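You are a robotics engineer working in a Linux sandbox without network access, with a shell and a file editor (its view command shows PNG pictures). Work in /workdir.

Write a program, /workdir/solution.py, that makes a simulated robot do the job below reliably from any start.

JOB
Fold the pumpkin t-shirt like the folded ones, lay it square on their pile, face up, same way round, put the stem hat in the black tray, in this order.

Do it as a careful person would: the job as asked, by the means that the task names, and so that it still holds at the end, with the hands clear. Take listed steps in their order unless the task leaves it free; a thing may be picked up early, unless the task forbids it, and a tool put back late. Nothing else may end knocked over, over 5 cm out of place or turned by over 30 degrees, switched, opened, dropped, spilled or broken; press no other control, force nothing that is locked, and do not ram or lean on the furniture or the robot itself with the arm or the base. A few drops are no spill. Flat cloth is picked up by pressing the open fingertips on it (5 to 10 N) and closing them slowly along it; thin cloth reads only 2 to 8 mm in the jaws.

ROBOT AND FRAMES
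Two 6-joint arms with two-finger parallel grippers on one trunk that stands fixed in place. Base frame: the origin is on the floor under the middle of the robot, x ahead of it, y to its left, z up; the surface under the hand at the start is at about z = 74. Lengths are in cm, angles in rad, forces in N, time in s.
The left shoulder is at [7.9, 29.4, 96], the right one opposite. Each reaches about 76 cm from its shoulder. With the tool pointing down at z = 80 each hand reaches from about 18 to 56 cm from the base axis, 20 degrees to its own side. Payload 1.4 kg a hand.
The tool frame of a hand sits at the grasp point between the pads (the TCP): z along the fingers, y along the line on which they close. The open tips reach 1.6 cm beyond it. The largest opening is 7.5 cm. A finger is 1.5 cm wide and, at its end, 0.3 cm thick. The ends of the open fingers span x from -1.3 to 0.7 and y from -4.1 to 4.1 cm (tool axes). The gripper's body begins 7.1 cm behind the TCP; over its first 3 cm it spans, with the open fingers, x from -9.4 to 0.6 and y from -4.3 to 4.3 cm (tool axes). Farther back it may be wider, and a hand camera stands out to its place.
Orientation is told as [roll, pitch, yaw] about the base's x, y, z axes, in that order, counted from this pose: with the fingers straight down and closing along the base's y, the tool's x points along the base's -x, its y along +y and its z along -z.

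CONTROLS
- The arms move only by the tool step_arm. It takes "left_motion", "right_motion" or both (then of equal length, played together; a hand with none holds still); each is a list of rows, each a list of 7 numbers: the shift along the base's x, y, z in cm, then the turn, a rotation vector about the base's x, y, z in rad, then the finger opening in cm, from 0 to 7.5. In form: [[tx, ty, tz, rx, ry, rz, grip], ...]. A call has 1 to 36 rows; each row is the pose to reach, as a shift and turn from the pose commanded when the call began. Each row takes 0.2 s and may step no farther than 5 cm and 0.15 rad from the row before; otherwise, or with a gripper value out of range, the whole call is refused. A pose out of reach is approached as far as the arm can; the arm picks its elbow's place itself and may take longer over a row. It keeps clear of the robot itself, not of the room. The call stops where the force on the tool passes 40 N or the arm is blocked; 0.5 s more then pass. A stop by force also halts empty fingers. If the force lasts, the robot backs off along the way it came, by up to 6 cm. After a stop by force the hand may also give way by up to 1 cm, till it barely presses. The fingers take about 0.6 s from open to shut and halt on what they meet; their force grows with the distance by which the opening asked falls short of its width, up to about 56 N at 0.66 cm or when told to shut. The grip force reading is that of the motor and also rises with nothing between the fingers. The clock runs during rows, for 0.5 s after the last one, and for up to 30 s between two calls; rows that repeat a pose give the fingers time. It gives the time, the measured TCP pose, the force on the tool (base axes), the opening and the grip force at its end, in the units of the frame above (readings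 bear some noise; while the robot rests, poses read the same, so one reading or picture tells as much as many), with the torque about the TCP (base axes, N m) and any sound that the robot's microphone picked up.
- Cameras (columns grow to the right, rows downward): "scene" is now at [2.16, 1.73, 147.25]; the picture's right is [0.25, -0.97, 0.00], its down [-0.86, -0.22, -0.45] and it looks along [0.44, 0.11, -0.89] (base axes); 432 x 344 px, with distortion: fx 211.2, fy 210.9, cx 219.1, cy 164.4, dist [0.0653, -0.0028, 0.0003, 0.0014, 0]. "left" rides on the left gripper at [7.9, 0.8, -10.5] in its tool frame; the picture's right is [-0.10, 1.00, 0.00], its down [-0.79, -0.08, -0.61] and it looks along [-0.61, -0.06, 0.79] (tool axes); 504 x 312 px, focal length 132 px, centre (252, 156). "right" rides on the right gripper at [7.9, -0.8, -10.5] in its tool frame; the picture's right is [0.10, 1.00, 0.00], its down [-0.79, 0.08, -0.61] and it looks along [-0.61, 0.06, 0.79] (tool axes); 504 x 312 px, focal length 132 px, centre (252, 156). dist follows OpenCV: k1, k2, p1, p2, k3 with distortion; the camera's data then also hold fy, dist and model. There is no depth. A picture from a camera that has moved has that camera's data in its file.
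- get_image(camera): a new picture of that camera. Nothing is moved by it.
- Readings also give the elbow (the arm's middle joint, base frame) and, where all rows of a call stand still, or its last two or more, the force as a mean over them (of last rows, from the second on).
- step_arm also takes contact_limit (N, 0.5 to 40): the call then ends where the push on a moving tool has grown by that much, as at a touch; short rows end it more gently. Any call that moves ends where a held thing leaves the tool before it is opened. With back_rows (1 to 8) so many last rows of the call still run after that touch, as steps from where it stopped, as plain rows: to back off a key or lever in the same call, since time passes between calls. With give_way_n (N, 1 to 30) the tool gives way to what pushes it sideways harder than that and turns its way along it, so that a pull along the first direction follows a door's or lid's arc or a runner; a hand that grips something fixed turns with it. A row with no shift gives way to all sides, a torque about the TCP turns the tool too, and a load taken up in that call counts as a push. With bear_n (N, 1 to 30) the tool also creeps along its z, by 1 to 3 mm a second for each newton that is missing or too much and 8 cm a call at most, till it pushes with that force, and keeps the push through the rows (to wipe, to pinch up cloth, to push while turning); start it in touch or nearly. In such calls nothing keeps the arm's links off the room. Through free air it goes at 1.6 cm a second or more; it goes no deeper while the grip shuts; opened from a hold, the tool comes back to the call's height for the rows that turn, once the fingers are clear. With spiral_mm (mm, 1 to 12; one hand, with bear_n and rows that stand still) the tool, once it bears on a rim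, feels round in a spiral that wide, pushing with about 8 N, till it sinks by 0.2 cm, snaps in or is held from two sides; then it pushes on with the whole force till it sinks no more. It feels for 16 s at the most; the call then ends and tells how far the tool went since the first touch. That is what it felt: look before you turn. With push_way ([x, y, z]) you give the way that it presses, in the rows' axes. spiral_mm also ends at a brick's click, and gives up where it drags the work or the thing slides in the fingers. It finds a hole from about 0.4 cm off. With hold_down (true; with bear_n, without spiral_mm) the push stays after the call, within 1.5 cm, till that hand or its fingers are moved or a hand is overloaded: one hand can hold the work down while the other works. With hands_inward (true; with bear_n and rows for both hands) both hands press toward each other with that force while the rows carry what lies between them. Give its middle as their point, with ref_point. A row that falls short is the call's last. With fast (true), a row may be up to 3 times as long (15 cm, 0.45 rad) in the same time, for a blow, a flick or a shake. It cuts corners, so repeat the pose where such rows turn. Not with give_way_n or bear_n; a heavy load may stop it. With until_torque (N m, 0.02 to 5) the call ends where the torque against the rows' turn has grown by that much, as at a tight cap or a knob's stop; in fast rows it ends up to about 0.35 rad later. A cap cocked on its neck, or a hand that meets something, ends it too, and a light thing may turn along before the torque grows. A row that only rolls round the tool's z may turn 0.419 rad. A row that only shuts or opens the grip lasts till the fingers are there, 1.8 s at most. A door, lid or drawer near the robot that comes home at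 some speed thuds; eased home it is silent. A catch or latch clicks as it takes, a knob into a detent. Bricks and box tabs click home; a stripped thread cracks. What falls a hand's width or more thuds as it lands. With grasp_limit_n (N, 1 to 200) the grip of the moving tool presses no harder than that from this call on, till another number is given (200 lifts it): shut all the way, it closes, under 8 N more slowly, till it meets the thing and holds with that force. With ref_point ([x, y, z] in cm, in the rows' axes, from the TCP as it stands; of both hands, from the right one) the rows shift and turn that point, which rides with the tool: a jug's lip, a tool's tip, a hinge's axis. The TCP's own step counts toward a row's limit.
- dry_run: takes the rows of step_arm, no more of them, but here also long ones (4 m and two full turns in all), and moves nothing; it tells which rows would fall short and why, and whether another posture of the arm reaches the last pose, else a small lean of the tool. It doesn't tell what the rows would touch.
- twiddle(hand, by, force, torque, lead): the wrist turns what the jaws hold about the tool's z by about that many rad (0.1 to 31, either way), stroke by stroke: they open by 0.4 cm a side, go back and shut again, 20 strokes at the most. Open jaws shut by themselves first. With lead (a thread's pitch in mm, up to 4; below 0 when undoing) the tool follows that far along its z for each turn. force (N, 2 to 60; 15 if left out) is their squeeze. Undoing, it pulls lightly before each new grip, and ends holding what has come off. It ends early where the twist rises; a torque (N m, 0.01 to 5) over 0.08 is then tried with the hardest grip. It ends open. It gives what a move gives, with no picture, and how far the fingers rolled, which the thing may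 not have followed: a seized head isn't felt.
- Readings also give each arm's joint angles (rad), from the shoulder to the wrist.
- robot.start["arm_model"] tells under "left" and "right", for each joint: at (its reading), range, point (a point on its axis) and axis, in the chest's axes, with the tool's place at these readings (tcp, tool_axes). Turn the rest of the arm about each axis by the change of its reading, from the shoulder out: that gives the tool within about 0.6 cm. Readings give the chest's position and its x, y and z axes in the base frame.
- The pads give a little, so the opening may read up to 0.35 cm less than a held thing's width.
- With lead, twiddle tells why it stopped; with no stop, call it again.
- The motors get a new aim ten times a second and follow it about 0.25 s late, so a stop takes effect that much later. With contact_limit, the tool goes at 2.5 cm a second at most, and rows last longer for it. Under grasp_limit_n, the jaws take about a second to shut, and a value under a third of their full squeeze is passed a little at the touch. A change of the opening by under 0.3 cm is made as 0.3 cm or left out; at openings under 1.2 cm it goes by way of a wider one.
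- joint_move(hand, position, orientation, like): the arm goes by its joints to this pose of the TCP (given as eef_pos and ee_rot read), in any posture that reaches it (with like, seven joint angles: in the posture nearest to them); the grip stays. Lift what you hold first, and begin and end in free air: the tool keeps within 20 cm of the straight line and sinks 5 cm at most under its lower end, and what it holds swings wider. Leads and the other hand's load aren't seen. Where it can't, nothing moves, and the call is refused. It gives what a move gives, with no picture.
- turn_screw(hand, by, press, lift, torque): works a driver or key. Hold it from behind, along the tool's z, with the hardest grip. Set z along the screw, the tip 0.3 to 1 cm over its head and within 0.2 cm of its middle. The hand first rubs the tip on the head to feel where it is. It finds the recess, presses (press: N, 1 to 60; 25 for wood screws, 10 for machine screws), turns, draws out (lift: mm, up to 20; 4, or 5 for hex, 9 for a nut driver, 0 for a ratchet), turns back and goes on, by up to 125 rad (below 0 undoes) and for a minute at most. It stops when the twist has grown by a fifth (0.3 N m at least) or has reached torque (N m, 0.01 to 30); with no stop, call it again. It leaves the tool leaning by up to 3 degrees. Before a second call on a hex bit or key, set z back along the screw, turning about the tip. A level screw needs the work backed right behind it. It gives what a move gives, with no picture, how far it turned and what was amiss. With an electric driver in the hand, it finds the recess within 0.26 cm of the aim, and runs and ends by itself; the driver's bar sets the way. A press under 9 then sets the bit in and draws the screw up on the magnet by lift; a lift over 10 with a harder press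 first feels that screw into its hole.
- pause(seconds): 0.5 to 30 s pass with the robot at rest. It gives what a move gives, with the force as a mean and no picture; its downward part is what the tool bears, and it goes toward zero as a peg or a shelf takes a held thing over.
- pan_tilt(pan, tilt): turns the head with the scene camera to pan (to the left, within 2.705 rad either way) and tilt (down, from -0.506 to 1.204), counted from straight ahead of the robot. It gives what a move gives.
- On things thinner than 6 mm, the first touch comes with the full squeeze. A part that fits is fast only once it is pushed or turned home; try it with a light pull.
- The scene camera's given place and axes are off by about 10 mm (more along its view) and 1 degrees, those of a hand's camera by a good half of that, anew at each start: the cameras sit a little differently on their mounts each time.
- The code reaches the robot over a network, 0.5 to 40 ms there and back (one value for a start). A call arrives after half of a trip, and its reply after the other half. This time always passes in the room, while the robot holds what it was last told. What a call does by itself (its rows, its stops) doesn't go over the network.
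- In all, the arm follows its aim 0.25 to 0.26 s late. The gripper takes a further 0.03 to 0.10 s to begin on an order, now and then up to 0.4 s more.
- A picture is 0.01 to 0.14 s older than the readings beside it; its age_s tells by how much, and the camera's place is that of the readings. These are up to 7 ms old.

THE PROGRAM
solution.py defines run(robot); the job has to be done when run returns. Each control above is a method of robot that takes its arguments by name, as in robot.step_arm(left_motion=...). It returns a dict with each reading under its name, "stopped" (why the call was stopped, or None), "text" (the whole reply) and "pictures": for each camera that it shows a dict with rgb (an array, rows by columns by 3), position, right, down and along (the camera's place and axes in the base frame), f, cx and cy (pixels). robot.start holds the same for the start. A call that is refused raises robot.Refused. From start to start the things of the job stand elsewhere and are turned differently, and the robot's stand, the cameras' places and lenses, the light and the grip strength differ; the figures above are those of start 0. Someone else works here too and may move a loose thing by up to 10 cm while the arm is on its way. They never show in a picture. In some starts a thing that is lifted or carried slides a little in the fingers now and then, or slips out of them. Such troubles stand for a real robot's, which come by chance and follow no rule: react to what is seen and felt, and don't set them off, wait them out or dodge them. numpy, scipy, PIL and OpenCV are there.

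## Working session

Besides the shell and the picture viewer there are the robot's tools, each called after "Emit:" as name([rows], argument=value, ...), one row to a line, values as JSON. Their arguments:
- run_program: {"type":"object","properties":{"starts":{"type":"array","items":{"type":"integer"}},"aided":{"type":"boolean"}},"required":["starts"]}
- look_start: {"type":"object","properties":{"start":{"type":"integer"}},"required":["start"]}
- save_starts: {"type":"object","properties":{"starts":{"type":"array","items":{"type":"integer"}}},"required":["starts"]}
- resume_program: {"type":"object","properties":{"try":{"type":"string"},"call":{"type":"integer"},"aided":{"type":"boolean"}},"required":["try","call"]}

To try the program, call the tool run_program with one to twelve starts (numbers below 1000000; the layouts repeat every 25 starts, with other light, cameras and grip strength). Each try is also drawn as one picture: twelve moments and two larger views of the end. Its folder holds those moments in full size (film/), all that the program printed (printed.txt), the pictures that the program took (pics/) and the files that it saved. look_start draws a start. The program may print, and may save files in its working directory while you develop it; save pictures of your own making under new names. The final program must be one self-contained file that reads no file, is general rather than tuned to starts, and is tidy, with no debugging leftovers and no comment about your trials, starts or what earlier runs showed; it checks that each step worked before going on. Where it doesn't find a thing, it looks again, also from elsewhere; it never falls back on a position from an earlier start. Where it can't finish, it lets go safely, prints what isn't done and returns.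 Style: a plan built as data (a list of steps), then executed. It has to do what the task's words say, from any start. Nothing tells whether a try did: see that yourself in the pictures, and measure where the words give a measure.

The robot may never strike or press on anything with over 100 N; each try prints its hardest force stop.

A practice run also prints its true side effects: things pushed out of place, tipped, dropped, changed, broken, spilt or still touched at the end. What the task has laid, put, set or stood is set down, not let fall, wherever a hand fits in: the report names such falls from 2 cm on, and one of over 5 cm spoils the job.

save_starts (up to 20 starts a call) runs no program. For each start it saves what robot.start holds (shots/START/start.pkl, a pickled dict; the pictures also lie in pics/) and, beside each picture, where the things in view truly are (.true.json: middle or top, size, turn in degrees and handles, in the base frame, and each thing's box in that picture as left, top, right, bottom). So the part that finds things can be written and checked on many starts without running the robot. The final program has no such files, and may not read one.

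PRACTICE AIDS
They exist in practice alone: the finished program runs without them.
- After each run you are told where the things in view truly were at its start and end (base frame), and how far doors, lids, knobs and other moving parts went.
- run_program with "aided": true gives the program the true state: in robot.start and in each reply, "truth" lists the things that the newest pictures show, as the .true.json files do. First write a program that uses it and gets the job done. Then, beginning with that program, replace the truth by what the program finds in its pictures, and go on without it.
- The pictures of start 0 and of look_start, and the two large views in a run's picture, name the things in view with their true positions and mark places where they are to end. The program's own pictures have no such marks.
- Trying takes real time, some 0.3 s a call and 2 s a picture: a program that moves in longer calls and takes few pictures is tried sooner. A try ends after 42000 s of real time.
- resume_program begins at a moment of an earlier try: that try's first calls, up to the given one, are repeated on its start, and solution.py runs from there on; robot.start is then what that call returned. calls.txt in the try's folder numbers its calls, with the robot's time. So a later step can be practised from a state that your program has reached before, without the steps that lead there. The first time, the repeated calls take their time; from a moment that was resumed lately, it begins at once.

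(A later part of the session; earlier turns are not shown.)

View /workdir/v/o.png

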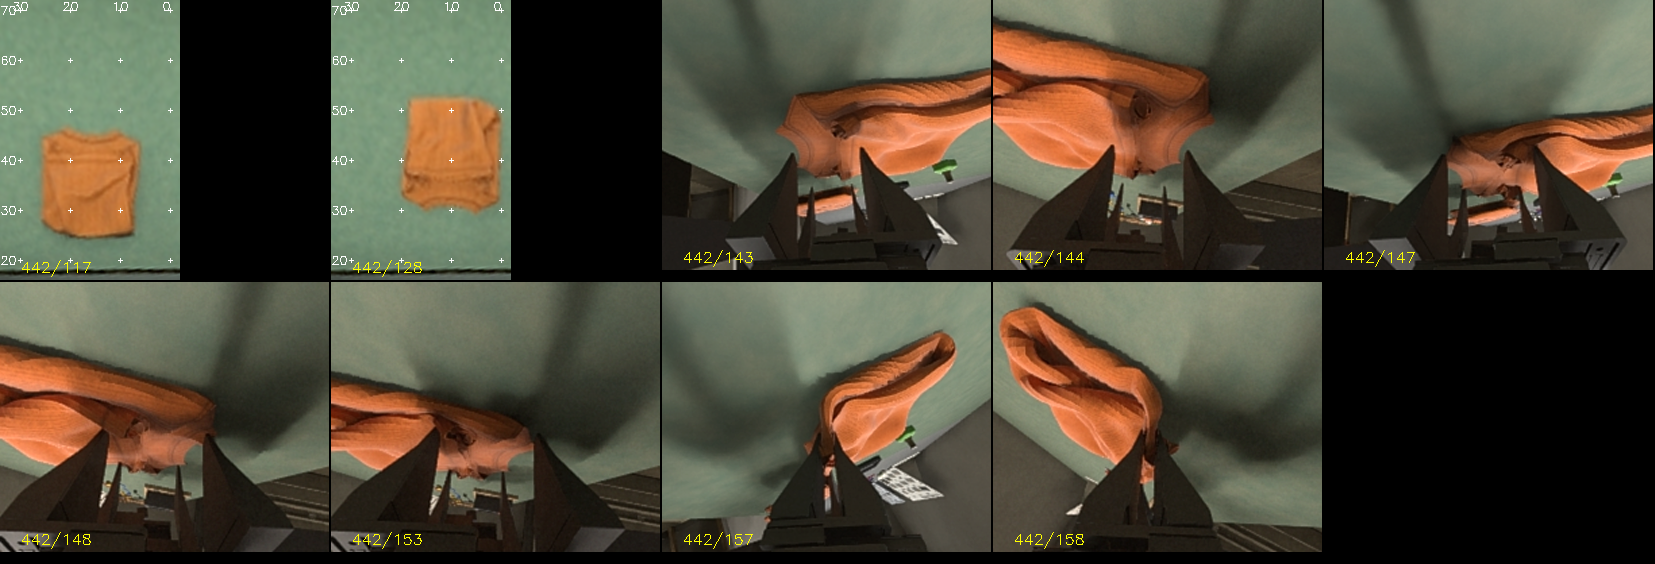

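```bash
cd /workdir; for d in runs/039_start* runs/040_start*; do cmp -s solution.py $d/solution.py && echo -n "same " || echo -n "DIFF($d) "; done; echo; grep -nE "open\(|pickle|truth|import os|json" solution.py; for d in runs/039_start* runs/040_start*; do [ -s $d/printed.txt ] && { echo $d; cut -c1-140 $d/printed.txt; }; done
```

```text
same same same same same same same same same same same same same same same same same same same same same same same same 
runs/039_start448
Trouble in 'put the hat in the tray': the fingers missed the hat
runs/040_start433
Trouble in 'take the folded shirt by its open end': the hem is not in the grip
Trouble in 'put the hat in the tray': stopped in row 7 (right hand): the held thing left the tool; the commanded pose is now the measured on
runs/040_start439
Trouble in 'put the hat in the tray': stopped in row 1 (right hand): the force on the tool passed its limit at 40 N (the readings are from a
```

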